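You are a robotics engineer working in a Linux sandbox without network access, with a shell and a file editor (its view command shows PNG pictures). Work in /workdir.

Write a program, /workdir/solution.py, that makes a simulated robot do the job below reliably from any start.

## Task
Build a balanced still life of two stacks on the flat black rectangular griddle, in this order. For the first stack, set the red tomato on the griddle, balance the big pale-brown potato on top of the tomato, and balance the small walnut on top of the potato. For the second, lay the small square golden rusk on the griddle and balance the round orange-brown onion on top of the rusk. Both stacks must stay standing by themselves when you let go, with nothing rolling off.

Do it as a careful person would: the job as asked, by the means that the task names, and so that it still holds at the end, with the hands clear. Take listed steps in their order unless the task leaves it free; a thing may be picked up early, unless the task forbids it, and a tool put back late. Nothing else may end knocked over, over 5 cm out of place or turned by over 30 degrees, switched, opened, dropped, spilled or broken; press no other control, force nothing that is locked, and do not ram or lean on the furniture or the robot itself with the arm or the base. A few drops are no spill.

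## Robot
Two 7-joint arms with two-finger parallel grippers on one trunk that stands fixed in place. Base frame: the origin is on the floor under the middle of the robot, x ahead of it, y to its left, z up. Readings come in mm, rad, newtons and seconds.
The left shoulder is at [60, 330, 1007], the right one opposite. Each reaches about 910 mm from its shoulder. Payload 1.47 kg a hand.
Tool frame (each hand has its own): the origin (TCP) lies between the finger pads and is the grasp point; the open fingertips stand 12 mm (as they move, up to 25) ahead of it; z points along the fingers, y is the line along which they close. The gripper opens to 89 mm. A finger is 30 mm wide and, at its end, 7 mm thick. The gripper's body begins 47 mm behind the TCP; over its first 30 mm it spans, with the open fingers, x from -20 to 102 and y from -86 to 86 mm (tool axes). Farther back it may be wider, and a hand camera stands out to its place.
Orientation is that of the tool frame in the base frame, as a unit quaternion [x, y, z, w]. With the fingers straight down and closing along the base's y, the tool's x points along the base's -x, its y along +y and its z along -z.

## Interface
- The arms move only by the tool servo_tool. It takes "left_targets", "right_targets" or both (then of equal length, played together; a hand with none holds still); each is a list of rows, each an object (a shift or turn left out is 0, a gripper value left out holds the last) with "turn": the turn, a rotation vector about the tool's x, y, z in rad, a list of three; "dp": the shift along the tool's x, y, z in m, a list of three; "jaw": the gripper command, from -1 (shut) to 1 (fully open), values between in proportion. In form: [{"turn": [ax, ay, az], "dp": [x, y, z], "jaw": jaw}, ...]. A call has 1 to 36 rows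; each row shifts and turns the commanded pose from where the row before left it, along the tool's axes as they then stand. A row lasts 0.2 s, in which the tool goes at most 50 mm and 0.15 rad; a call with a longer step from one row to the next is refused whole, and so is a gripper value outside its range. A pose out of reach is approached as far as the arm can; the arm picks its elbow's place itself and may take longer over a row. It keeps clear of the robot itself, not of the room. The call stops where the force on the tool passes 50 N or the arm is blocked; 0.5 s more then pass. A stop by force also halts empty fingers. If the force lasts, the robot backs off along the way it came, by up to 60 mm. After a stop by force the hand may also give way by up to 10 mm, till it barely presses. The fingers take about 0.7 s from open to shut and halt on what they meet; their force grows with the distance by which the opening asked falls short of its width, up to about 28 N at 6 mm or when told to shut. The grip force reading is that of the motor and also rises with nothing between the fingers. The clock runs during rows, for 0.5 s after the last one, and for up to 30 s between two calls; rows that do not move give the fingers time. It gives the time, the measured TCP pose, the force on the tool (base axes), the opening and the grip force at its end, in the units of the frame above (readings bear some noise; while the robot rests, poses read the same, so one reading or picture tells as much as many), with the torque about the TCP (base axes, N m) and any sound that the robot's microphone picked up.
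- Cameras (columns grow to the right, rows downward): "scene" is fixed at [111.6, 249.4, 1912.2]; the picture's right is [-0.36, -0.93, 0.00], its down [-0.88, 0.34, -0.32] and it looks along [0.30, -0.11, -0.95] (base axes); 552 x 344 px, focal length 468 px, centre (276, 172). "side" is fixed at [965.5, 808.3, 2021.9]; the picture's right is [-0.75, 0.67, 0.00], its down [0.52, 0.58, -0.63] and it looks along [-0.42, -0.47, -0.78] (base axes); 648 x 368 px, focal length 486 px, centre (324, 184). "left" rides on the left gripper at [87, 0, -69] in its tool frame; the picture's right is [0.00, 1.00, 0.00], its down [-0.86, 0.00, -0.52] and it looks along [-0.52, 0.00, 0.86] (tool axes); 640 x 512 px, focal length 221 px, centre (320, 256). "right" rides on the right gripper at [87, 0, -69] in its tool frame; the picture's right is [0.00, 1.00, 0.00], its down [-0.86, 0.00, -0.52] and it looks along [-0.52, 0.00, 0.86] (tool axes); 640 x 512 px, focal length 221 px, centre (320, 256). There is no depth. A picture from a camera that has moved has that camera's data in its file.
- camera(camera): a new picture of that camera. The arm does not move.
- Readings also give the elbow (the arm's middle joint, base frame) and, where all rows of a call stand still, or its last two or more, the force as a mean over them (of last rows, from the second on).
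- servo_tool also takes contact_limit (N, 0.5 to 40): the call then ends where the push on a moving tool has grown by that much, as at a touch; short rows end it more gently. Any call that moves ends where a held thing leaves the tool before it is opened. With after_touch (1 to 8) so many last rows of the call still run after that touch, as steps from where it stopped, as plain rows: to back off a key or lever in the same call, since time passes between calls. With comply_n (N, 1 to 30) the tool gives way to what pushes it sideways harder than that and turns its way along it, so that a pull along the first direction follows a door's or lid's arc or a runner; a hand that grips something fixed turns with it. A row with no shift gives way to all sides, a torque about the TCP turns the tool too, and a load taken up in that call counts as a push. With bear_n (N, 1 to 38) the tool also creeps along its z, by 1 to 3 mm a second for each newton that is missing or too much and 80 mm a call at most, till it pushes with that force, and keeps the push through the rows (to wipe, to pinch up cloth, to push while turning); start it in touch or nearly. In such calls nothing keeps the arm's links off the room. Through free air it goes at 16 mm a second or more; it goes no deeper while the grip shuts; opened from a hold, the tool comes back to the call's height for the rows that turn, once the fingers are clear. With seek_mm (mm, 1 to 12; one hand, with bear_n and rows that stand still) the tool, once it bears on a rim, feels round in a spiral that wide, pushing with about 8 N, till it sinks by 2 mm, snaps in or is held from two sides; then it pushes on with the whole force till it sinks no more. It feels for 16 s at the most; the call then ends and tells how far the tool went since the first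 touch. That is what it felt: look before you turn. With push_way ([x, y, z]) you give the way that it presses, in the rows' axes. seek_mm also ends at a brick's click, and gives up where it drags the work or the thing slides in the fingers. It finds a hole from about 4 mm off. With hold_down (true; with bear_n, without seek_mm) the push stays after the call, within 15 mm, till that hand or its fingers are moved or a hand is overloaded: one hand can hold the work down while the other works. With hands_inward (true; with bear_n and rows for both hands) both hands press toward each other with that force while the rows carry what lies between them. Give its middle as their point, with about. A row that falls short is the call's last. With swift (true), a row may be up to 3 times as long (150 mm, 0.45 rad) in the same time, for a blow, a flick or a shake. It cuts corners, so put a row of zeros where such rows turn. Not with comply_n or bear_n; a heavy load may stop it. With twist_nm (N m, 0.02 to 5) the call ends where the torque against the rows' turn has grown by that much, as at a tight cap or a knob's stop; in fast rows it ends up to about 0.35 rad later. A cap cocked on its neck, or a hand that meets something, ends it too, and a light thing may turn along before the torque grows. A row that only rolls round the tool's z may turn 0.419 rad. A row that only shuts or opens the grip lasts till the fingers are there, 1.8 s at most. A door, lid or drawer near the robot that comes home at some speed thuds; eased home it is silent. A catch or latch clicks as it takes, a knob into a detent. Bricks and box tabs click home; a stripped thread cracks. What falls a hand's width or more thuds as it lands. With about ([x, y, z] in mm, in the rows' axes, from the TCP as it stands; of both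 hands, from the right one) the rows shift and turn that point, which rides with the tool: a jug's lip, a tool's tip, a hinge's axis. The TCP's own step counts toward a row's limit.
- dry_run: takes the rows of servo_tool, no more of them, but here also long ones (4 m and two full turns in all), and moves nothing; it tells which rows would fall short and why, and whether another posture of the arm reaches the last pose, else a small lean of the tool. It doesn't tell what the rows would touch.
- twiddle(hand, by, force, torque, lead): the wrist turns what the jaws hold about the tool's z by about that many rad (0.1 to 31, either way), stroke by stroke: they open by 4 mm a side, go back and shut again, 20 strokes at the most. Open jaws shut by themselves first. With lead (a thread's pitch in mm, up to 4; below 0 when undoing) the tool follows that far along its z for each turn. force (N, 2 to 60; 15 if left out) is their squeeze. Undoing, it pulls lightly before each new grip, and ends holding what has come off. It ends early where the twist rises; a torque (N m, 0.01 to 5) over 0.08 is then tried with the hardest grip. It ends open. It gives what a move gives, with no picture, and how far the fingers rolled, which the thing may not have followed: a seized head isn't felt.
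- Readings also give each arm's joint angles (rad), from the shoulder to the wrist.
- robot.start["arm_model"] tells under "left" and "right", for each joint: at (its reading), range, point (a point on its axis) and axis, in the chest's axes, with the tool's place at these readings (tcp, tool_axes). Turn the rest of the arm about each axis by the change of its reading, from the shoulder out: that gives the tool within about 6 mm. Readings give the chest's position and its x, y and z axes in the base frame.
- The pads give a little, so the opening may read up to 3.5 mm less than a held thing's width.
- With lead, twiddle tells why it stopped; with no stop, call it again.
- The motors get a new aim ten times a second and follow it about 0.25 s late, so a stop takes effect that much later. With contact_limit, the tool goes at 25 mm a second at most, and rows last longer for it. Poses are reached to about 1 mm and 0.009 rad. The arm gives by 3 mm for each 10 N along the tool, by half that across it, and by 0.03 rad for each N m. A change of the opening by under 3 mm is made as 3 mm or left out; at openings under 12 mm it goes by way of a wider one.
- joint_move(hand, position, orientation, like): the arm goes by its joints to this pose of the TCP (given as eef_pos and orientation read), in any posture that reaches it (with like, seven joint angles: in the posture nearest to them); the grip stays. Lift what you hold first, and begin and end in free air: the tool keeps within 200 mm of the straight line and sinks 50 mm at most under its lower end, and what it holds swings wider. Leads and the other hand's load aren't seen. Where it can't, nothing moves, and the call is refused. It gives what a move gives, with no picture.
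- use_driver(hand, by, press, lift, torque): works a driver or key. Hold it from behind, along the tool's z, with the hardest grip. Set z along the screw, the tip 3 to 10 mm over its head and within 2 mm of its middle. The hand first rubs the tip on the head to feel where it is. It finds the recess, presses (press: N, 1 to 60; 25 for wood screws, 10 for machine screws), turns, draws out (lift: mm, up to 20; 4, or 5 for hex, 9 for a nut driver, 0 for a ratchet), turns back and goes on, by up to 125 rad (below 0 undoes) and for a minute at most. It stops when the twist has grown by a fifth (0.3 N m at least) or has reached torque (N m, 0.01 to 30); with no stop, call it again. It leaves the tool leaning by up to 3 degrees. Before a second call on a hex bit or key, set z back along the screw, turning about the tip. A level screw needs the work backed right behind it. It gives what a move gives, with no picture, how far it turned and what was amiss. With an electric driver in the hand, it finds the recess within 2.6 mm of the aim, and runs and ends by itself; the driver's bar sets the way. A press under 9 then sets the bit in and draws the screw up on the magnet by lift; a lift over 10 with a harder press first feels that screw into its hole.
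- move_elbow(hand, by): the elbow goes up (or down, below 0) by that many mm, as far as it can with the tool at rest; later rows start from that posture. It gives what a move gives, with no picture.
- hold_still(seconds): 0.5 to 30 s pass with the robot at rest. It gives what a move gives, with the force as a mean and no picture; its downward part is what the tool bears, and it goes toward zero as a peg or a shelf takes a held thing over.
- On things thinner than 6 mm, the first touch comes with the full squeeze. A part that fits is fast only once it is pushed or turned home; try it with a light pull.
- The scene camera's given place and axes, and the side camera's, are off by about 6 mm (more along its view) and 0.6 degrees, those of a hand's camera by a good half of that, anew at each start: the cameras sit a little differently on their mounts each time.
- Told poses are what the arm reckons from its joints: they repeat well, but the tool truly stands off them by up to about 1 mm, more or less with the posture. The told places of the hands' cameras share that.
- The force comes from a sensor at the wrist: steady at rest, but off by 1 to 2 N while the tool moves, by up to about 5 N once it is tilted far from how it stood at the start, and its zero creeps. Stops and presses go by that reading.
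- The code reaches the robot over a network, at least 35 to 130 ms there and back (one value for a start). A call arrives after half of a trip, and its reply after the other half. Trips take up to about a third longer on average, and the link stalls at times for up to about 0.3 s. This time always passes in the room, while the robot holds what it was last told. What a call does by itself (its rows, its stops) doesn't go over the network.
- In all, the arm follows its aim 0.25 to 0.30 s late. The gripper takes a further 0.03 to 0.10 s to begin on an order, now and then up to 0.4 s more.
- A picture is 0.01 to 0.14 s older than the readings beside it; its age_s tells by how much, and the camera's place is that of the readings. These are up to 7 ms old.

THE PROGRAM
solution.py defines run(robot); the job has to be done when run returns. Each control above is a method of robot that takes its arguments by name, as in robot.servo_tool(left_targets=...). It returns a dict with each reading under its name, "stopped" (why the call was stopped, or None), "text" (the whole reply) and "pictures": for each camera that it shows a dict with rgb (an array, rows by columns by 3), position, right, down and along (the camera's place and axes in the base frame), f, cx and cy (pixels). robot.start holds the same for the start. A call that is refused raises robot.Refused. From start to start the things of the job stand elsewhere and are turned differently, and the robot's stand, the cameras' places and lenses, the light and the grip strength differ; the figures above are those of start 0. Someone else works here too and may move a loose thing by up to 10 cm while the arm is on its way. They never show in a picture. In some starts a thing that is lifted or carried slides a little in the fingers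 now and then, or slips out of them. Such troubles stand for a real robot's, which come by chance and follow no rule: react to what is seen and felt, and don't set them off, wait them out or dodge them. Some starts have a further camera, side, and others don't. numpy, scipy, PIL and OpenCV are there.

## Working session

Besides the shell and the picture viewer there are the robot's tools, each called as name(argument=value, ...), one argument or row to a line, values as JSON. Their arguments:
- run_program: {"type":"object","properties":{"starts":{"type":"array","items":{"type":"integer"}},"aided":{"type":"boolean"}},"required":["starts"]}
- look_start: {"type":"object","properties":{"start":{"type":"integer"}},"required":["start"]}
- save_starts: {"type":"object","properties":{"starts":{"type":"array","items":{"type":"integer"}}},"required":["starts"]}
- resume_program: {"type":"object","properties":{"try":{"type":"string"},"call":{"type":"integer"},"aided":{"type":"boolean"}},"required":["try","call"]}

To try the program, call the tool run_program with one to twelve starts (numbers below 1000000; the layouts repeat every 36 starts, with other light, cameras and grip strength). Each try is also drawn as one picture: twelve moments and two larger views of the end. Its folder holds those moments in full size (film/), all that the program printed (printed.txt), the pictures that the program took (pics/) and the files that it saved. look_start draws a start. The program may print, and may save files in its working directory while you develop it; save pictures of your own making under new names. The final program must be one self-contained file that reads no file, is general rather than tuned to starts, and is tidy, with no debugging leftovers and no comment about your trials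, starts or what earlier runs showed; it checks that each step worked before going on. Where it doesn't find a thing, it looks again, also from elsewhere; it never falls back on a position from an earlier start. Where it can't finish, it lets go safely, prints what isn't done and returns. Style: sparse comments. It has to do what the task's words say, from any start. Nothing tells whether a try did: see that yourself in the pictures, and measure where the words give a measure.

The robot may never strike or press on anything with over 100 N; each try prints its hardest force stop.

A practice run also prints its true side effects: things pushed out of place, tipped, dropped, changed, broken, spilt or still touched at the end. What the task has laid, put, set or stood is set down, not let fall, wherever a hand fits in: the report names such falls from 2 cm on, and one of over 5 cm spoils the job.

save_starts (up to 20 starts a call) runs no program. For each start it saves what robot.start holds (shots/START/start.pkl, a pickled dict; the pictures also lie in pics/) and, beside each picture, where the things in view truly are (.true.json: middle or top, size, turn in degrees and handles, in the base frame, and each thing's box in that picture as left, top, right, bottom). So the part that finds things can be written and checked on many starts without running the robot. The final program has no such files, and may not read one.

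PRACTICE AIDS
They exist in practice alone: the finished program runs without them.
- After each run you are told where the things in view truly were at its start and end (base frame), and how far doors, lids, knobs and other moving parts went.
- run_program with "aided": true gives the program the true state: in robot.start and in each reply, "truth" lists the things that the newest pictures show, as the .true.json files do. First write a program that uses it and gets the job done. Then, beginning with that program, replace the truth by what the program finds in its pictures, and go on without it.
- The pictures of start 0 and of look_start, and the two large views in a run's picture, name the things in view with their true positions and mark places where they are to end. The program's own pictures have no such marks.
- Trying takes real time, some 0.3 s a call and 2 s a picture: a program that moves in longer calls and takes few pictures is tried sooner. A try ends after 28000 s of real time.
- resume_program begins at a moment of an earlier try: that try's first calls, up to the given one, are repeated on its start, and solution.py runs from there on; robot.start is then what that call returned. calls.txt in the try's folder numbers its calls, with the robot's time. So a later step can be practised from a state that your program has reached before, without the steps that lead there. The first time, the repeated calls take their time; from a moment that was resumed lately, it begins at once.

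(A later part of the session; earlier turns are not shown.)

```bash
cd /workdir/dev; cat src/i_job.py
```

```text
# ---------------------------------------------------------------- the job

def park(arm, tilt=0.45):
    """Out of the way beside the shoulder, with the camera on the counter."""
    if arm.tool.pos[2] < arm.shoulder[2] + 200:
        arm.move(arm.within_reach(arm.aim.shifted(UP * (arm.shoulder[2] + 220 - arm.tool.pos[2]))))
    side = np.sign(arm.shoulder[1])
    arm.move_by_joints(Frame(arm.shoulder + [200, 130 * side, 250], tool_axes(-0.3 * side, tilt)))


class Job:
    def __init__(self, robot):
        self.robot, self.things = robot, make_things()
        self.arms = {side: Arm(robot, side) for side in ("left", "right")}
        self.arm = self.room = self.plan = self.load = self.stretch = self.fresh = None
        self.set_down, self.lost, self.tumbled, self.seen = set(), set(), set(), []

    # ------------------------------------------------------------ getting to know the counter

    def scene(self):
        return View(self.robot.camera(camera="scene")["pictures"]["scene"])

    def first_look(self):
        """Finds roughly where the things are, and takes the arm that reaches them best."""
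        views = [View(picture, self.arms.get(name)) for name, picture in self.robot.start["pictures"].items()]
        for tilt in (0.45, 0.85, 0.1):
            for arm in self.arms.values():
                park(arm, tilt)
            views += [self.scene()] + [arm.look() for arm in self.arms.values()]
            blobs = gather_blobs(self.things, views)
            floor = counter_height(blobs)
            places = list(likeliest_places(blobs, floor).values()) if floor else []
            if len(places) == len(self.things):
                break
        if len(places) < 2:
            raise Setback("the things are not to be seen")
        places = np.array(places) * [1, 1, 0] + UP * floor
        self.arm = min(self.arms.values(), key=lambda arm: np.linalg.norm(places - arm.shoulder, axis=1).max())
        self.room = Room(self.arm, floor)
        self.plan = Planner(self.room)
        distances = np.linalg.norm(places - self.arm.shoulder, axis=1)
        farther = distances > (distances.min() + distances.max()) / 2
        self.stretch = np.array([places[~farther].mean(0), places[farther].mean(0)])
        if np.linalg.norm(self.stretch[1] - self.stretch[0]) < 300:
            out = level(self.arm.bearing(places.mean(0)))
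            self.stretch = self.arm.shoulder * [1, 1, 0] + UP * floor + np.outer([260, 760], out)

    def sweep(self, shares, sideways=45.0):
        """Pictures from high up, in a zigzag from the near things toward the far ones."""
        near, far = self.stretch
        across, views = np.cross(UP, unit(far - near)), []
        for k, share in enumerate(shares):
            place = near + share * (far - near) + across * sideways * (-1) ** k
            self.travel(self.plan.overhead(place, 390 + 40 * (k // 2 % 2), max(0.0, 0.45 * share)))
            views.append(self.arm.look())
        return views

    def survey(self):
        """Finds the things, the griddle and the obstacles, and calibrates the hand's camera."""
        room = self.room
        self.arm.move_by_joints(self.plan.overhead(self.stretch[0], 420))
        views = self.sweep(np.linspace(-0.05, 1.4, 15))
        blobs = gather_blobs(self.things, views)
        room.floor = counter_height(blobs) or room.floor
        places = likeliest_places(blobs, room.floor)
        room.tracks = {thing: Track(thing, Frame(place), LOOSE) for thing, place in places.items()}
        for thing, place in places.items():
            outlines = self.outlines(thing, Frame(place), views, 20)
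            room.tracks[thing] = upright_pose(thing, place, outlines, 30)
        room.tracks = {thing: track for thing, track in room.tracks.items() if track.error < 3.5}
        if len(room.tracks) < 2:
            raise Setback("the things are not to be made out")
        self.seen = list(room.tracks.values())
        self.settle_levels()
        room.tall = tall_points(views, room.floor, room.food_or_robot)
        room.griddle = find_griddle(views, room.floor, self.stretch.mean(0))

        first = min(self.seen, key=lambda track: self.things.index(track.thing))
        close = list(self.views_of(first.thing, first.frame.pos, 0.75, 5))
        for track in self.seen:
            track.outlines += self.outlines(track.thing, track.frame, close, 10)
            track.fit()
        self.settle_levels()
        room.griddle = find_griddle(views, room.floor, self.stretch.mean(0))

    def settle_levels(self):
        calibrate(self.arm, self.seen)
        self.room.floor = float(np.median([track.body[:, 2].min() for track in self.seen]))

    def refind_griddle(self):
        for sideways in (45.0, 160.0):
            views = self.sweep(np.linspace(0.15, 1.05, 6), sideways)
            self.room.griddle = find_griddle(views, self.room.floor, self.stretch.mean(0))
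            if self.room.griddle:
                return
        raise Setback("the griddle is not to be seen")

    # ------------------------------------------------------------ keeping track of the things

    def others(self, thing, view):
        bodies = [track.body for other, track in self.room.tracks.items() if other not in self.lost | {thing}]
        if self.load and self.load.thing is not thing:
            bodies.append((view.tool @ self.load.grip).to_outer(self.load.thing.shape))
        return bodies

    def outlines(self, thing, frame, views, slack):
        traced = (trace(thing, view, frame, self.others(thing, view), slack) for view in views)
        return [outline for outline in traced if outline and outline.share > 0.25]

    def views_of(self, thing, place, slant, count):
        views = []
        while len(views) < count:
            self.travel(self.plan.vantage(thing, place, slant, views, self.load))
            views.append(self.arm.look())
            yield views[-1]

    def study(self, thing, frame):
        """Looks from several sides; if the thing is at about that frame, it gets a fresh track."""
        ground, tumbled = self.room.ground(frame.pos), thing in self.tumbled
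        raised = frame.to_outer(thing.shape)[:, 2].min() > ground + 14
        views, outlines = [], []
        for view in self.views_of(thing, frame.pos, 0.9 if raised or tumbled else 0.7, 6):
            views.append(view)
            outlines += self.outlines(thing, frame, [view], 20)
            if len(outlines) == (4 if tumbled and not raised else 3) or len(views) - len(outlines) == 2:
                break
        if len(outlines) < 2:
            return False
        track = Track(thing, frame, LOOSE, outlines).fit()
        outlines = self.outlines(thing, track.frame, views, 14 if tumbled else 8)
        if len(outlines) < 2:
            return False
        if raised:
            track = Track(thing, frame, LOOSE, outlines).fit()
        else:
            place = track.frame.pos * [1, 1, 0] + UP * (ground + thing.rest_height)
            track = resting_pose(thing, place, outlines, tumbled)
        if track.error > 3.0:
            return False
        self.room.tracks[thing] = track
        self.lost.discard(thing)
        self.fresh = thing
        for other, known in self.room.tracks.items():
            near = other is not thing and np.linalg.norm(known.frame.pos - track.frame.pos) < 200
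            if near and not self.covered(other) and sum(self.evidence(other, view) for view in views) < 0:
                self.lost.add(other)
        return True

    def searches(self, place):
        """Ever wider looks, beginning above that place."""
        self.travel(self.plan.overhead(place * [1, 1, 0] + UP * self.room.floor, 330, 0.1))
        yield [self.arm.look()]
        yield self.sweep(np.linspace(0.0, 1.2, 5))
        yield self.sweep(np.linspace(1.2, -0.2, 8), 170.0) + [self.scene()]

    def locate(self, thing):
        """Brings the thing's track up to date, wherever it now is."""
        tracks = self.room.tracks
        last = tracks.get(thing)
        if last and (thing in self.set_down or thing not in self.lost) and self.study(thing, last.frame):
            return
        self.lost.add(thing)
        if thing in self.set_down:
            self.tumbled.add(thing)
        tried = []
        for views in self.searches(last.frame.pos if last else self.arm.tool.pos):
            known = [track for other, track in tracks.items() if other not in self.lost]
            missing = [other for other in self.things if other in self.lost or other not in tracks]
            blobs = {other: [blob for blob in own if not any(map(blob.points_at, known))]
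                     for other, own in gather_blobs(missing, views).items()}
            place = likeliest_places(blobs, self.room.floor, tried).get(thing)
            if place is not None:
                tracks[thing] = Track(thing, Frame(place), LOOSE)
                if self.study(thing, Frame(place)):
                    return
                tried.append(place)
        if not (last and self.study(thing, last.frame)):
            tracks.pop(thing, None)
            self.lost.discard(thing)
            raise Setback(f"the {thing.name} is not to be seen")

    def evidence(self, thing, view, refine=False):
        """1 if the view shows the thing where it is thought to be, -1 if it is not there, 0 if it is hidden."""
        track = self.room.tracks[thing]
        for outline in self.outlines(thing, track.frame, [view], 8):
            probe = Track(thing, track.frame, [5, 5, 2, 0.05, 0.05, 0.05], [outline]).fit()
            if probe.error < 3.0 and probe.frame.apart(track.frame)[0] < 4:
                if refine:
                    track.outlines.append(outline)
                    track.fit((0.3, 0, 0))
                return 1
        cover = view.cover([track.body])
        open_to_view = cover & view.unhidden & (1 - view.cover(self.others(thing, view), 3))
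        return -int(open_to_view.sum() > 0.5 * cover.sum() + 50)

    def stands(self, thing):
        track = self.room.tracks.get(thing)
        if track is None or thing in self.lost or thing not in self.set_down:
            return False
        if thing.base is None:
            return self.room.on_griddle(track.frame.pos, 45) and thing.lean(track.frame) < 0.25
        if not self.stands(thing.base):
            return False
        below = self.room.tracks[thing.base]
        return (np.linalg.norm((track.frame.pos - below.frame.pos)[:2]) < 25
                and track.body[:, 2].min() > below.body[:, 2].max() - 12)

    def covered(self, thing):
        return any(other.base is thing and self.stands(other) for other in self.things)

    def review(self, thing):
        """Looks a stack over from that thing down, till something is found standing."""
        while thing:
            with suppress(Setback):
                self.locate(thing)
            thing = None if self.stands(thing) else thing.base

    def take_stock(self):
        """Finds whatever has gone astray, and looks at the top of each stack."""
        for thing in self.things:
            if thing in self.lost:
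                with suppress(Setback):
                    self.locate(thing)
        for thing in self.things:
            if self.stands(thing) and not self.covered(thing) and thing is not self.fresh:
                self.review(thing)

    # ------------------------------------------------------------ moving

    def travel(self, goal, gap=None):
        for tool in self.plan.route(goal, max(self.arm.gap, gap or 0.0), self.load):
            if self.arm.move(tool, 25 if self.load else 45, gap):
                continue
            self.check_hold()
            if self.arm.reply["stopped"] or not self.arm.move(tool, 20):
                self.plan.failed.append(goal)
                raise Setback(f"the arm did not get there ({self.arm.reply['stopped'] or 'out of reach'})")

    def creep(self, goal):
        if not self.arm.move(goal, 15, contact_limit=4.0):
            self.plan.failed.append(goal)
            raise Setback("the hand met something")

    def back_off(self):
        with suppress(Setback):
            self.check_hold()
        if self.arm.tool.pos[2] < self.room.floor + 170:
            tool = self.arm.aim
            self.arm.move(self.arm.within_reach(tool.shifted(15 * UP)) if self.load else tool.moved(z=-70), 20)

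    def check_hold(self):
        if self.load and not self.arm.gripping:
            thing = self.hand_over()
            self.lost.add(thing)
            self.tumbled.add(thing)
            raise Setback(f"the {thing.name} slipped out of the fingers")

    def hand_over(self):
        """From now on the load counts as set down, or else as lying on the counter below the hand."""
        load, self.load = self.load, None
        frame = self.arm.tool @ load.grip
        if load.landing:
            self.set_down.add(load.thing)
        else:
            frame.pos[2] = self.room.floor + load.thing.rest_height
        self.room.tracks[load.thing] = Track(load.thing, frame, LOOSE)
        return load.thing

    def target(self, thing):
        """The point and normal of the flat on which the thing is to rest."""
        return thing.base.top(self.room.tracks[thing.base].frame) if thing.base else self.plan.free_spot(thing)

    def pick(self, thing, grip):
        track = self.room.tracks[thing]
        for back in (75, 40, 0):
            tool, width, _ = grip.on(thing, track.frame, self.room.ground(track.frame.pos))
            if back == 75:
                self.travel(tool.moved(z=-back), width + grip.spare)
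            else:
                self.creep(tool.moved(z=-back))
            if self.evidence(thing, self.arm.look(), refine=True) < 0:
                self.lost.add(thing)
                raise Setback(f"the {thing.name} is no longer where it was")
        # The fingers make no step under 3 mm, so each firmer try begins a little wider.
        for squeeze in (2.6, 3.8, 5.2, 7.0, 9.0) if thing.soft else (4.0, 7.5, 11.0):
            if self.arm.gap < width - squeeze + 3.2:
                self.arm.set_gap(self.arm.gap + 3.3)
            self.arm.set_gap(width - squeeze)
            if self.arm.reading("gripper_force") > (4.5 if thing.soft else 10.0):
                break
        if not self.arm.gripping:
            self.arm.set_gap(width + grip.spare)
            raise Setback(f"the fingers missed the {thing.name}")
        held = self.arm.tool.inverse() @ track.frame
        held.pos[1] = tool.to_inner(track.frame.pos)[1]
        self.load = Load(thing, held, grip.underside, self.arm.gap)
        self.load.track = Track(thing, held, [1.5, 0.7, 1.5, 0.05, 0.06, 0.1])
        self.set_down.discard(thing)
        self.tumbled.discard(thing)
        self.fresh = None
        del self.room.tracks[thing]
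        self.arm.move(self.arm.aim.shifted(30 * UP), 12)

    def weigh_up(self, view):
        """Measures how the load sits in the fingers; tells whether it has slid."""
        self.check_hold()
        load, thing, slid = self.load, self.load.thing, False
        for outline in self.outlines(thing, view.tool @ load.grip, [view], 15) if load.sure else []:
            own = [replace(outline, camera=replace(view.camera, told=view.tool.inverse() @ view.camera.told))]
            steady = Track(thing, load.grip, load.track.spread / (3 if load.track.outlines else 1), own).fit()
            loose = Track(thing, load.grip, [7, 1.5, 7, 0.1, 0.15, 0.15], own).fit()
            slid = loose.cost < steady.cost - 12
            if slid:
                distance, angle = loose.frame.apart(load.grip)
                load.sure = distance < 10 and angle < 0.3 and loose.error < 2.2
                load.track = loose
            else:
                load.track.outlines = sorted(load.track.outlines, key=lambda o: o.share)[-1:] + own
                load.track.fit((0.5, 0.2, 0, 0))
            load.grip = load.track.frame
        return slid

    def touch_down(self, goal, overshoot):
        """Lowers the load in short steps till what is below takes some of its weight."""
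        free = self.arm.sink(0.0)
        while self.arm.aim.pos[2] > goal.pos[2] - overshoot:
            force = self.arm.sink(2.0 if abs(self.arm.aim.pos[2] - goal.pos[2]) > 4.0 else 1.0)
            self.check_hold()
            if abs(force - free) > 0.8:
                return True
        return False

    def release(self):
        self.hand_over()
        gaps = np.minimum(self.arm.gap + np.arange(2, 17, 2), FULL_GAP)
        self.arm.play([{"jaw": self.arm.jaw(gap)} for gap in gaps] + [{}] * 8)
        self.arm.move(self.arm.aim.moved(z=-70), 14, rest=5)

    def lay(self):
        """Sets the load down on a free part of the griddle."""
        load = self.load
        flat = self.plan.free_spot(load.thing, load.remote)
        hanging = -(self.arm.aim @ load.grip).rot[2]
        for load.underside in [load.underside] * load.sure + [hanging, load.grip.rot[2]]:
            yaw = self.plan.best_yaw(load, flat, None, self.arm.aim)[1]
            if yaw is not None:
                break
        else:
            raise Setback(f"there is no room to set the {load.thing.name} down")
        goal = resting_frame(load, *flat, yaw) @ load.grip.inverse()
        self.travel(staging(goal))
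        view = self.arm.look()
        if self.weigh_up(view):
            return
        if load.sure and not rim_shows(view, self.room.griddle):
            return self.refind_griddle()
        self.travel(goal.shifted(UP * (8 if load.sure else 24)))
        load.landing = True
        if self.weigh_up(self.arm.look()):
            return
        if not self.touch_down(goal, 20):
            load.sure = False
            raise Setback("the griddle was not felt")
        if not (load.sure and load.final):
            self.tumbled.add(load.thing)
        self.release()
        self.locate(load.thing)

    def stack(self):
        """Sets the load on its base, with its centre of mass right above the seat."""
        load, thing = self.load, self.load.thing
        yaw = self.plan.best_yaw(load, self.target(thing), thing.base, self.arm.aim)[1]
        if yaw is None:
            load.final = False
            return

        def goal():
            return resting_frame(load, *self.target(thing), yaw) @ load.grip.inverse()

        self.travel(staging(goal()))
        view = self.arm.look()
        if self.weigh_up(view):
            return
        if self.evidence(thing.base, view, refine=True) < 0:
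            return self.review(thing.base)
        for _ in range(3):
            self.travel(goal().shifted(6.5 * UP))
            load.landing = True
            if self.weigh_up(self.arm.look()):
                return
            felt = self.touch_down(goal(), 6)
            self.weigh_up(self.arm.look())
            wanted, actual = (tool @ load.grip for tool in (goal(), self.arm.tool))
            miss = actual.to_outer(thing.mass_centre) - wanted.to_outer(thing.mass_centre)
            if felt and load.sure and np.hypot(*miss[:2]) < 2 and miss[2] < 5 and wanted.apart(actual)[1] < 0.08:
                self.release()
                return self.review(thing)
            self.arm.move(self.arm.aim.shifted(10 * UP), 8)
            if not (felt and load.sure):
                break
        load.final = False
        raise Setback(f"the {thing.name} would not come to rest in its place")

    # ------------------------------------------------------------ the steps

    def fetch(self, thing):
        """Takes the thing up for its place; else to turn or free it; else takes a neighbour out of its way."""
        if thing is not self.fresh:
            self.locate(thing)
        if self.stands(thing) or self.lost:
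            return
        frame = self.room.tracks[thing].frame
        grip = thing.lean(frame) < 0.2 and self.plan.grasp(thing, self.target(thing), thing.base)
        if grip:
            return self.pick(thing, grip)
        distances = {other: np.linalg.norm(track.frame.pos - frame.pos) for other, track in self.room.tracks.items()
                     if not self.stands(other)}
        for other in sorted(distances, key=distances.get):
            if distances[other] > 120:
                break
            if other is not thing:
                self.locate(other)
            grip = self.plan.grasp(other, self.plan.free_spot(other, other is not thing), None, rough=True)
            if grip:
                self.pick(other, grip)
                self.load.final, self.load.remote = False, other is not thing
                return
        raise Setback(f"there is no room to take the {thing.name}")

    def deliver(self):
        load = self.load
        load.landing, load.rounds = False, load.rounds + 1
        load.final &= load.rounds < 5
        load.sure &= load.rounds < 8
        self.weigh_up(self.arm.look())
        if load.final and load.sure and load.thing.base and self.stands(load.thing.base):
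            self.stack()
        else:
            self.lay()

    def work(self):
        tries, checked, finished = dict.fromkeys(self.things, 0), True, False
        for _ in range(120):
            due = [thing for thing in self.things if not self.stands(thing) and tries[thing] < 10
                   and (thing.base is None or self.stands(thing.base))]
            try:
                if self.room.griddle is None:
                    self.refind_griddle()
                elif self.load:
                    self.deliver()
                elif self.lost or not checked:
                    self.take_stock()
                    checked = True
                elif due:
                    tries[due[0]] += 1
                    self.fetch(due[0])
                    finished = False
                elif finished:
                    return
                else:
                    finished, checked = True, False
            except (Setback, self.robot.Refused) as setback:
                print(f"Setback: {setback}")
                checked, self.fresh = False, None
                self.back_off()

    def withdraw(self):
        if self.load:
            above = self.plan.free_spot(self.load.thing)[0] + 90 * UP
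            self.travel(Frame(above, self.arm.aim.rot))
            self.touch_down(self.arm.aim.shifted(-90 * UP), 0)
            self.release()
        self.travel(self.plan.overhead(self.stretch[0], 420))


def run(robot):
    job = Job(robot)
    for _ in range(2):
        try:
            job.first_look()
            job.survey()
            job.work()
            job.withdraw()
            break
        except (Setback, robot.Refused) as setback:
            print(f"Setback: {setback}")
    undone = [thing.name for thing in job.things if not (job.room and job.stands(thing))]
    print("Not in place: " + ", ".join(undone) if undone else "Both stacks stand.")
```

```bash
cd /workdir/dev; cat src/c_arm.py src/g_room.py
```

```text
# ---------------------------------------------------------------- arms

class Arm:
    """One arm: its kinematics, its moves and its camera."""

    def __init__(self, robot, side):
        self.robot, self.side, self.reply = robot, side, robot.start
        model = robot.start["arm_model"][side]
        chest = Frame(np.array(robot.start["chest position"]), np.array(robot.start["chest axes"]).T)
        self.zero, self.limits = np.array(model["at"]), np.array(model["range"])
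        self.pivots = chest.to_outer(np.array(model["point"]))
        self.axes = unit(np.array(model["axis"]) @ chest.rot.T)
        self.tool_at_zero = Frame(chest.to_outer(np.array(model["tcp"])), self.tool.rot)
        self.shoulder = self.pivots[0]
        self.roll_sign = -np.sign(self.axes[6] @ self.tool.rot[:, 2])
        self.aim = self.tool
        self.lens_error = np.zeros(7)

    def reading(self, name):
        return np.array(self.reply[f"{self.side}_{name}"], float)

    @property
    def tool(self):
        return Frame(self.reading("eef_pos"), Rotation.from_quat(self.reading("orientation")).as_matrix())

    @property
    def gap(self):
        return float(self.reading("finger_gap"))

    @property
    def gripping(self):
        return self.reading("gripper_force") > 1.5 and self.gap > 12

    def forward(self, joints):
        moved, pivots, axes = Frame(), [], []
        for pivot, axis, angle in zip(self.pivots, self.axes, joints - self.zero):
            pivots.append(moved.to_outer(pivot))
            axes.append(moved.rot @ axis)
            rot = turned(axis * angle)
            moved = moved @ Frame(pivot - rot @ pivot, rot)
        return moved @ self.tool_at_zero, np.array(pivots), np.array(axes)

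    def bearing(self, pos):
        return heading(pos - self.shoulder)

    def split(self, frame):
        """The tool's lean from the vertical, and its spin away from 'camera outward'."""
        lean = swing(-UP, frame.rot[:, 2])
        return lean, wrap(heading(turned(-lean) @ frame.rot[:, 0]) - self.bearing(frame.pos))

    def wrist(self, frame):
        """Where the wrist joint stands for that tool frame, near enough for planning."""
        axis = frame.rot[:, 2]
        flange = frame.pos - 247.0 * axis
        out = level(self.bearing(flange)) + 0.3 * UP * np.linalg.norm(axis[:2])
        return flange - 76.0 * unit(out - axis * (out @ axis))

    def strain(self, frame):
        """How awkward that tool frame is for the arm; infinite where it is out of reach."""
        span = self.wrist(frame) - self.shoulder
        length = np.linalg.norm(span)
        lean, spin = self.split(frame)
        radius = min(np.linalg.norm((frame.moved(z=z).pos - self.shoulder)[:2]) for z in (0, -247))
        margin = min(length - WRIST_REACH[0], WRIST_REACH[1] - length, radius - 175)
        if margin < 0 or abs(spin) > SPIN_LIMIT:
            return np.inf
        return 0.2 * spin ** 2 + 1.5 * np.linalg.norm(lean) + max(0.0, 1 - margin / 30)

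    def reaches(self, frame):
        return self.strain(frame) < np.inf

    def within_reach(self, frame):
        """The frame, drawn in or pushed out on its level till the arm can take it."""
        out = level(self.bearing(frame.pos))
        shifted = (frame.shifted(out * by) for by in sorted(range(-300, 200, 10), key=abs))
        return next(filter(self.reaches, shifted), frame)

    def elbow(self, wrist):
        span = wrist - self.shoulder
        length = np.linalg.norm(span)
        along = np.clip((298.0 ** 2 - 351.0 ** 2 + length ** 2) / (2 * length), -298, 298)
        way = span / length
        return self.shoulder + along * way + np.sqrt(298.0 ** 2 - along ** 2) * unit(UP - way * way[2])

    def posture(self, frame):
        """Joint angles for that tool frame with the elbow straight up."""
        joints = np.array([self.axes[0, 2] * self.bearing(frame.pos), 0, 0, 1.5, 0, 1.5,
                           self.roll_sign * self.split(frame)[1]])
        free = [0, 1, 3, 4, 5, 6]
        for _ in range(30):
            tool, pivots, axes = self.forward(joints)
            miss = np.r_[(frame.pos - tool.pos) / 300, turn_of(frame.rot @ tool.rot.T)]
            slope = np.c_[np.cross(axes, tool.pos - pivots) / 300, axes].T[:, free]
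            joints[free] += np.clip(np.linalg.solve(slope.T @ slope + 1e-3 * np.eye(6), slope.T @ miss), -0.3, 0.3)
        return np.clip(joints, *self.limits.T)

    def between(self, start, goal, shares, spin=None):
        """Frames on the straight way, the spin staying inside the last joint's range."""
        (lean0, spin0), (lean1, spin1) = self.split(start), self.split(goal)
        if spin is not None:
            spin0 = spin + wrap(spin0 - spin)
        frames = []
        for s in shares:
            pos = start.pos + s * (goal.pos - start.pos)
            yaw = self.bearing(pos) + spin0 + s * (spin1 - spin0)
            frames.append(Frame(pos, turned(lean0 + s * (lean1 - lean0)) @ tool_axes(yaw)))
        return frames

    def take(self, reply):
        self.reply = reply
        offset, angle = self.aim.apart(self.tool)
        if reply["stopped"] or offset > 2.5 or angle > 0.02:
            self.aim = self.tool
        return not reply["stopped"]

    def play(self, rows, **options):
        for first in range(0, len(rows), 36):
            reply = self.robot.servo_tool(**{f"{self.side}_targets": rows[first:first + 36]}, **options)
            if reply["stopped"]:
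                break
        return self.take(reply)

    def move(self, goal, step=45.0, gap=None, rest=1, **options):
        """An eased straight move; tells whether the tool arrived."""
        spin = self.roll_sign * self.reading("joint angles")[6]
        probe = [self.aim] + self.between(self.aim, goal, np.linspace(0, 1, 9)[1:], spin)
        length, angle = np.sum([a.apart(b) for a, b in zip(probe, probe[1:])], axis=0)
        count = max(1, int(np.ceil(1.3 * max(length / step, angle / min(0.13, step / 200)))))
        while True:
            t = np.arange(1, count + 1) / count
            frames = [self.aim] + self.between(self.aim, goal, t - np.sin(2 * np.pi * t) * 0.04, spin)
            steps = [a.inverse() @ b for a, b in zip(frames, frames[1:])]
            if all(s.apart(Frame())[0] < 49 and s.apart(Frame())[1] < 0.147 for s in steps):
                break
            count += 1
        rows = [{"dp": (s.pos / 1000).tolist(), "turn": turn_of(s.rot).tolist()} for s in steps]
        if gap is not None:
            rows[0]["jaw"] = self.jaw(gap)
        self.aim = goal
        unhindered = self.play(rows + [{}] * rest, **options)
        offset, angle = goal.apart(self.tool)
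        return unhindered and offset < 4 and angle < 0.04

    def sink(self, by):
        """A short step straight down; gives the mean upward force after it."""
        self.aim = self.aim.shifted(-UP * by)
        self.play([{"dp": (-self.aim.rot[2] * by / 1000).tolist()}] + [{}] * 3)
        return self.reply.get(f"{self.side}_mean force", self.reading("contact_force"))[2]

    def move_by_joints(self, goal):
        """Also brings the elbow up and the last joint away from its ends."""
        try:
            self.take(self.robot.joint_move(
                hand=self.side, position=goal.pos.tolist(), like=self.posture(goal).tolist(),
                orientation=Rotation.from_matrix(goal.rot).as_quat().tolist()))
        except self.robot.Refused:
            pass
        return goal.apart(self.tool)[0] < 10 or self.move(goal)

    @staticmethod
    def jaw(gap):
        return float(np.clip(2 * gap / FULL_GAP - 1, -1, 1))

    def set_gap(self, gap, step=3.2):
        count = max(1, int(abs(gap - self.gap) / step))
        gaps = np.linspace(self.gap, gap, count + 1)[1:]
        self.play([{"jaw": self.jaw(g)} for g in gaps] + [{}] * 3)

    def look(self):
        return View(self.robot.camera(camera=self.side)["pictures"][self.side], self)


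# ---------------------------------------------------------------- the counter and what stands on it

def depth_points(view, others, floor):
    """Points that this view and its neighbours agree on, by a sweep of level planes."""
    def pinhole(camera):
        return np.c_[camera.f * np.eye(3, 2), np.r_[camera.centre, 1]] @ camera.frame.rot.T

    def mean(image):
        return cv2.blur(image, (7, 7))

    own, seen = cv2.split(view.shades()[::2, ::2])
    own_mean = mean(own)
    own_spread = mean(own * own) - own_mean ** 2
    eye, to_ray = view.camera.frame.pos, np.linalg.inv(pinhole(view.camera)) @ np.diag([2, 2, 1])
    drops = 1 / np.linspace(1 / (eye[2] - floor + 900), 1 / (eye[2] - floor - 230), 90)
    scores = np.zeros((len(drops), *own.shape), np.float32)
    neighbours = [(pinhole(other.camera), other.camera.frame.pos, other.shades()) for other in others]
    for score, drop in zip(scores, drops):
        count = np.zeros_like(own)
        for to_pixel, other_eye, shades in neighbours:
            warp = to_pixel @ (drop * np.eye(3) - np.outer(eye - other_eye, UP)) @ to_ray
            shade, shown = cv2.split(cv2.warpPerspective(
                shades, warp, own.shape[::-1], flags=cv2.INTER_LINEAR | cv2.WARP_INVERSE_MAP))
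            shade_mean, shown = mean(shade), mean(shown) > 0.999
            spread = own_spread + mean(shade * shade) - shade_mean ** 2
            likeness = 2 * (mean(shade * own) - shade_mean * own_mean) / (spread + 2e-4)
            score += shown * np.maximum(likeness / (1 + 4 * (shade_mean - own_mean) ** 2), 0) ** 2
            count += shown
        score /= np.maximum(count, 2.5)
    best, top = scores.argmax(0), scores.max(0)
    scores[abs(np.arange(len(drops))[:, None, None] - best) <= 4] = 0
    rows, columns = np.nonzero((top > 0.5) & (scores.max(0) < 0.8 * top) & (mean(seen) > 0.999))
    rays = view.camera.rays(2 * np.c_[columns, rows])
    steep = rays[:, 2] < -0.35
    return eye + rays[steep] * (drops[best[rows, columns]][steep] / -rays[steep, 2])[:, None]


def tall_points(views, floor, ignored, cell=7.0):
    """Columns for everything that stands higher than the griddle, where two views bear it out."""
    corner, count = np.mean([view.eye[:2] for view in views], axis=0) - 100 * cell, 200
    heights = np.zeros((len(views), count, count))
    for height, view in zip(heights, views):
        others = sorted(views, key=lambda other: np.linalg.norm(other.eye - view.eye))
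        points = depth_points(view, others[1:5], floor)
        cells = ((points[:, :2] - corner) // cell).astype(int)
        inside = ((cells >= 0) & (cells < count)).all(1)
        np.maximum.at(height, tuple(cells[inside].T), points[inside, 2] - floor)
    height = np.sort(heights, axis=0)[-2]
    tops = np.dstack([corner + (np.indices(height.shape).transpose(1, 2, 0) + 0.5) * cell, floor + height])
    tall = height > 42
    tall[tall] = ~ignored(tops[tall])
    labels, _ = ndimage.label(tall, np.ones((3, 3)))
    tall &= np.bincount(labels.ravel())[labels] > 5

    # Plain surfaces give no depth, so gaps between tall points count as nearly as tall.
    radius = np.hypot(*np.mgrid[-18:19, -18:19]) * cell
    gaps = ndimage.binary_closing(tall, radius[10:-10, 10:-10] < 58) & ~tall
    tops[gaps, 2] = floor + ndimage.grey_dilation(height * tall, structure=-0.45 * radius)[gaps]
    solid = tall | gaps
    walls = solid & ~ndimage.binary_erosion(solid, iterations=4)
    columns = (tops[walls][::2, None] - np.arange(18, 240, 18)[:, None] * UP).reshape(-1, 3)
    return np.vstack([tops[solid], columns[columns[:, 2] > floor + 10]])


def ridge_map(views, plane):
    """Per point of a level grid, how much brighter it is than its neighbours, and how many views show it."""
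    ridges, count = np.zeros((2, *plane.shape[:2]), np.float32)
    for view in views:
        pixels = view.camera.project(plane).astype(np.float32)
        shade, shown = cv2.split(cv2.remap(view.shades(), pixels, None, cv2.INTER_LINEAR))
        shown = cv2.erode(shown, np.ones((5, 5))) > 0.999
        ridge = -cv2.Laplacian(cv2.GaussianBlur(shade, (0, 0), 0.7), cv2.CV_32F, ksize=3)
        ridges += shown * ridge / (abs(ridge) + 0.1)
        count += shown
    return ridges / (count + 0.5), count


def find_griddle(views, floor, middle, cell=2.0, span=460):
    """Fits the rim, a thin bright line on all four sides; gives the griddle's frame, or None."""
    steps = (np.arange(span) - span / 2) * cell
    x, y = np.meshgrid(middle[0] + steps, middle[1] + steps)
    ridges, _ = ridge_map(views, np.dstack([x, y, np.full_like(x, floor + GRIDDLE[2])]))
    half = np.round((GRIDDLE[:2] / 2 - 2) / cell).astype(int)
    best, found = 0.3, None
    for angle in np.radians(np.arange(0, 180, 0.5)):
        rot = yawed(angle)[:2, :2]
        warp = np.c_[rot, (np.eye(2) - rot) @ [span / 2, span / 2]]
        own = cv2.warpAffine(ridges, warp, (span, span), flags=cv2.INTER_LINEAR | cv2.WARP_INVERSE_MAP)
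        ends = cv2.dilate(cv2.blur(own, (1, 2 * half[1] - 7)), np.ones((1, 3)))
        sides = cv2.dilate(cv2.blur(own, (2 * half[0] - 7, 1)), np.ones((3, 1)))
        score = np.prod([np.maximum(np.roll(edge, sign * by, axis), 0) for sign in (1, -1)
                         for edge, by, axis in ((ends, half[0], 1), (sides, half[1], 0))], axis=0)
        score = cv2.blur(score, (3, 3))
        if score.max() ** 0.25 > best:
            row, column = np.unravel_index(score.argmax(), score.shape)
            best = score.max() ** 0.25
            found = Frame(np.r_[middle[:2] + rot @ steps[[column, row]], floor], yawed(angle))
    return found


def rim_shows(view, griddle):
    """Whether the rim lies where it is expected, as far as this view shows it."""
    x, y = np.meshgrid(np.arange(-220.0, 221, 2), np.arange(-110.0, 111, 2))
    ridges, count = ridge_map([view], griddle.to_outer(np.dstack([x, y, np.full_like(x, GRIDDLE[2])])))
    for quarter in range(4):
        strip, shown = (np.rot90(image, quarter)[4:9, 10:-10] for image in (ridges, count))
        shown = shown.all(0)
        if shown.sum() > 45 and strip[:, shown].mean(1).max() < 0.1:
            return False
    return True


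@dataclass
class Load:
    thing: Thing
    grip: Frame            # the thing's frame in the tool's
    underside: np.ndarray
    gap: float
    track: Track = None
    final: bool = True     # bound for its place in the stack
    remote: bool = False   # to be laid out of the way
    sure: bool = True      # the grip is known well
    landing: bool = False
    rounds: int = 0


class Room:
    """What is known of the counter, and how close the arm comes to it."""

    def __init__(self, arm, floor):
        self.arm, self.floor = arm, floor
        self.griddle, self.tall, self.tracks = None, np.zeros((0, 3)), {}

    def food_or_robot(self, points):
        shoulder = self.arm.shoulder
        known = np.hypot(points[:, 0] - shoulder[0], abs(points[:, 1]) - abs(shoulder[1])) < 130
        for thing, track in self.tracks.items():
            known |= thing.distance(track.frame.to_inner(points)) < 24
        return known

    def on_griddle(self, place, margin=0.0):
        return bool(self.griddle) and (abs(self.griddle.to_inner(place)[:2]) < GRIDDLE[:2] / 2 - margin).all()

    def ground(self, place):
        return self.floor + GRIDDLE_FLOOR * self.on_griddle(place)

    def obstacles(self, *but):
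        points = [self.tall] + [track.skin for thing, track in self.tracks.items() if thing not in but]
        if self.griddle:
            corners = np.array([[1, 1, 2], [-1, 1, 2], [-1, -1, 2], [1, -1, 2]]) * GRIDDLE / 2
            rim = np.vstack([np.linspace(a, b, 70) for a, b in zip(corners, np.roll(corners, 1, axis=0))])
            points += [self.griddle.to_outer(rim * size) for size in ([1, 1, 1], [1, 1, 0.5], [0.98, 0.96, 0.9])]
        return np.vstack(points)

    def clearance(self, tool, gap, points, load=None):
        """Least distance from the hand and the arm to the points; a load's counts double."""
        boxes = hand_boxes(gap)
        local = tool.to_inner(points)
        local = local[(abs(local - [30, 0, -115]) < [120, 130, 215]).all(1)]
        outside = np.maximum(boxes[:, 0] - local[:, None], local[:, None] - boxes[:, 1])
        distances = [np.linalg.norm(np.maximum(outside, 0), axis=2) + np.minimum(outside.max(2), 0)]
        distances.append(tool.to_outer(box_corners(boxes[6:]))[..., 2] - self.floor - GRIDDLE_FLOOR)
        if load:
            near = local[np.linalg.norm(local - load.grip.pos, axis=1) < 70]
            distances.append(2 * load.thing.distance(load.grip.to_inner(near)))
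        wrist = self.arm.wrist(tool)
        joints = [self.arm.shoulder, self.arm.elbow(wrist), wrist, tool.moved(z=-247).pos]
        high = points[points[:, 2] > self.floor + 90]
        for a, b in zip(joints, joints[1:]):
            share = np.clip((high - a) @ (b - a) / ((b - a) @ (b - a)), 0, 1)
            distances.append(np.linalg.norm(high - a - share[:, None] * (b - a), axis=1) - 65)
        return min(d.min(initial=40.0) for d in distances)
```

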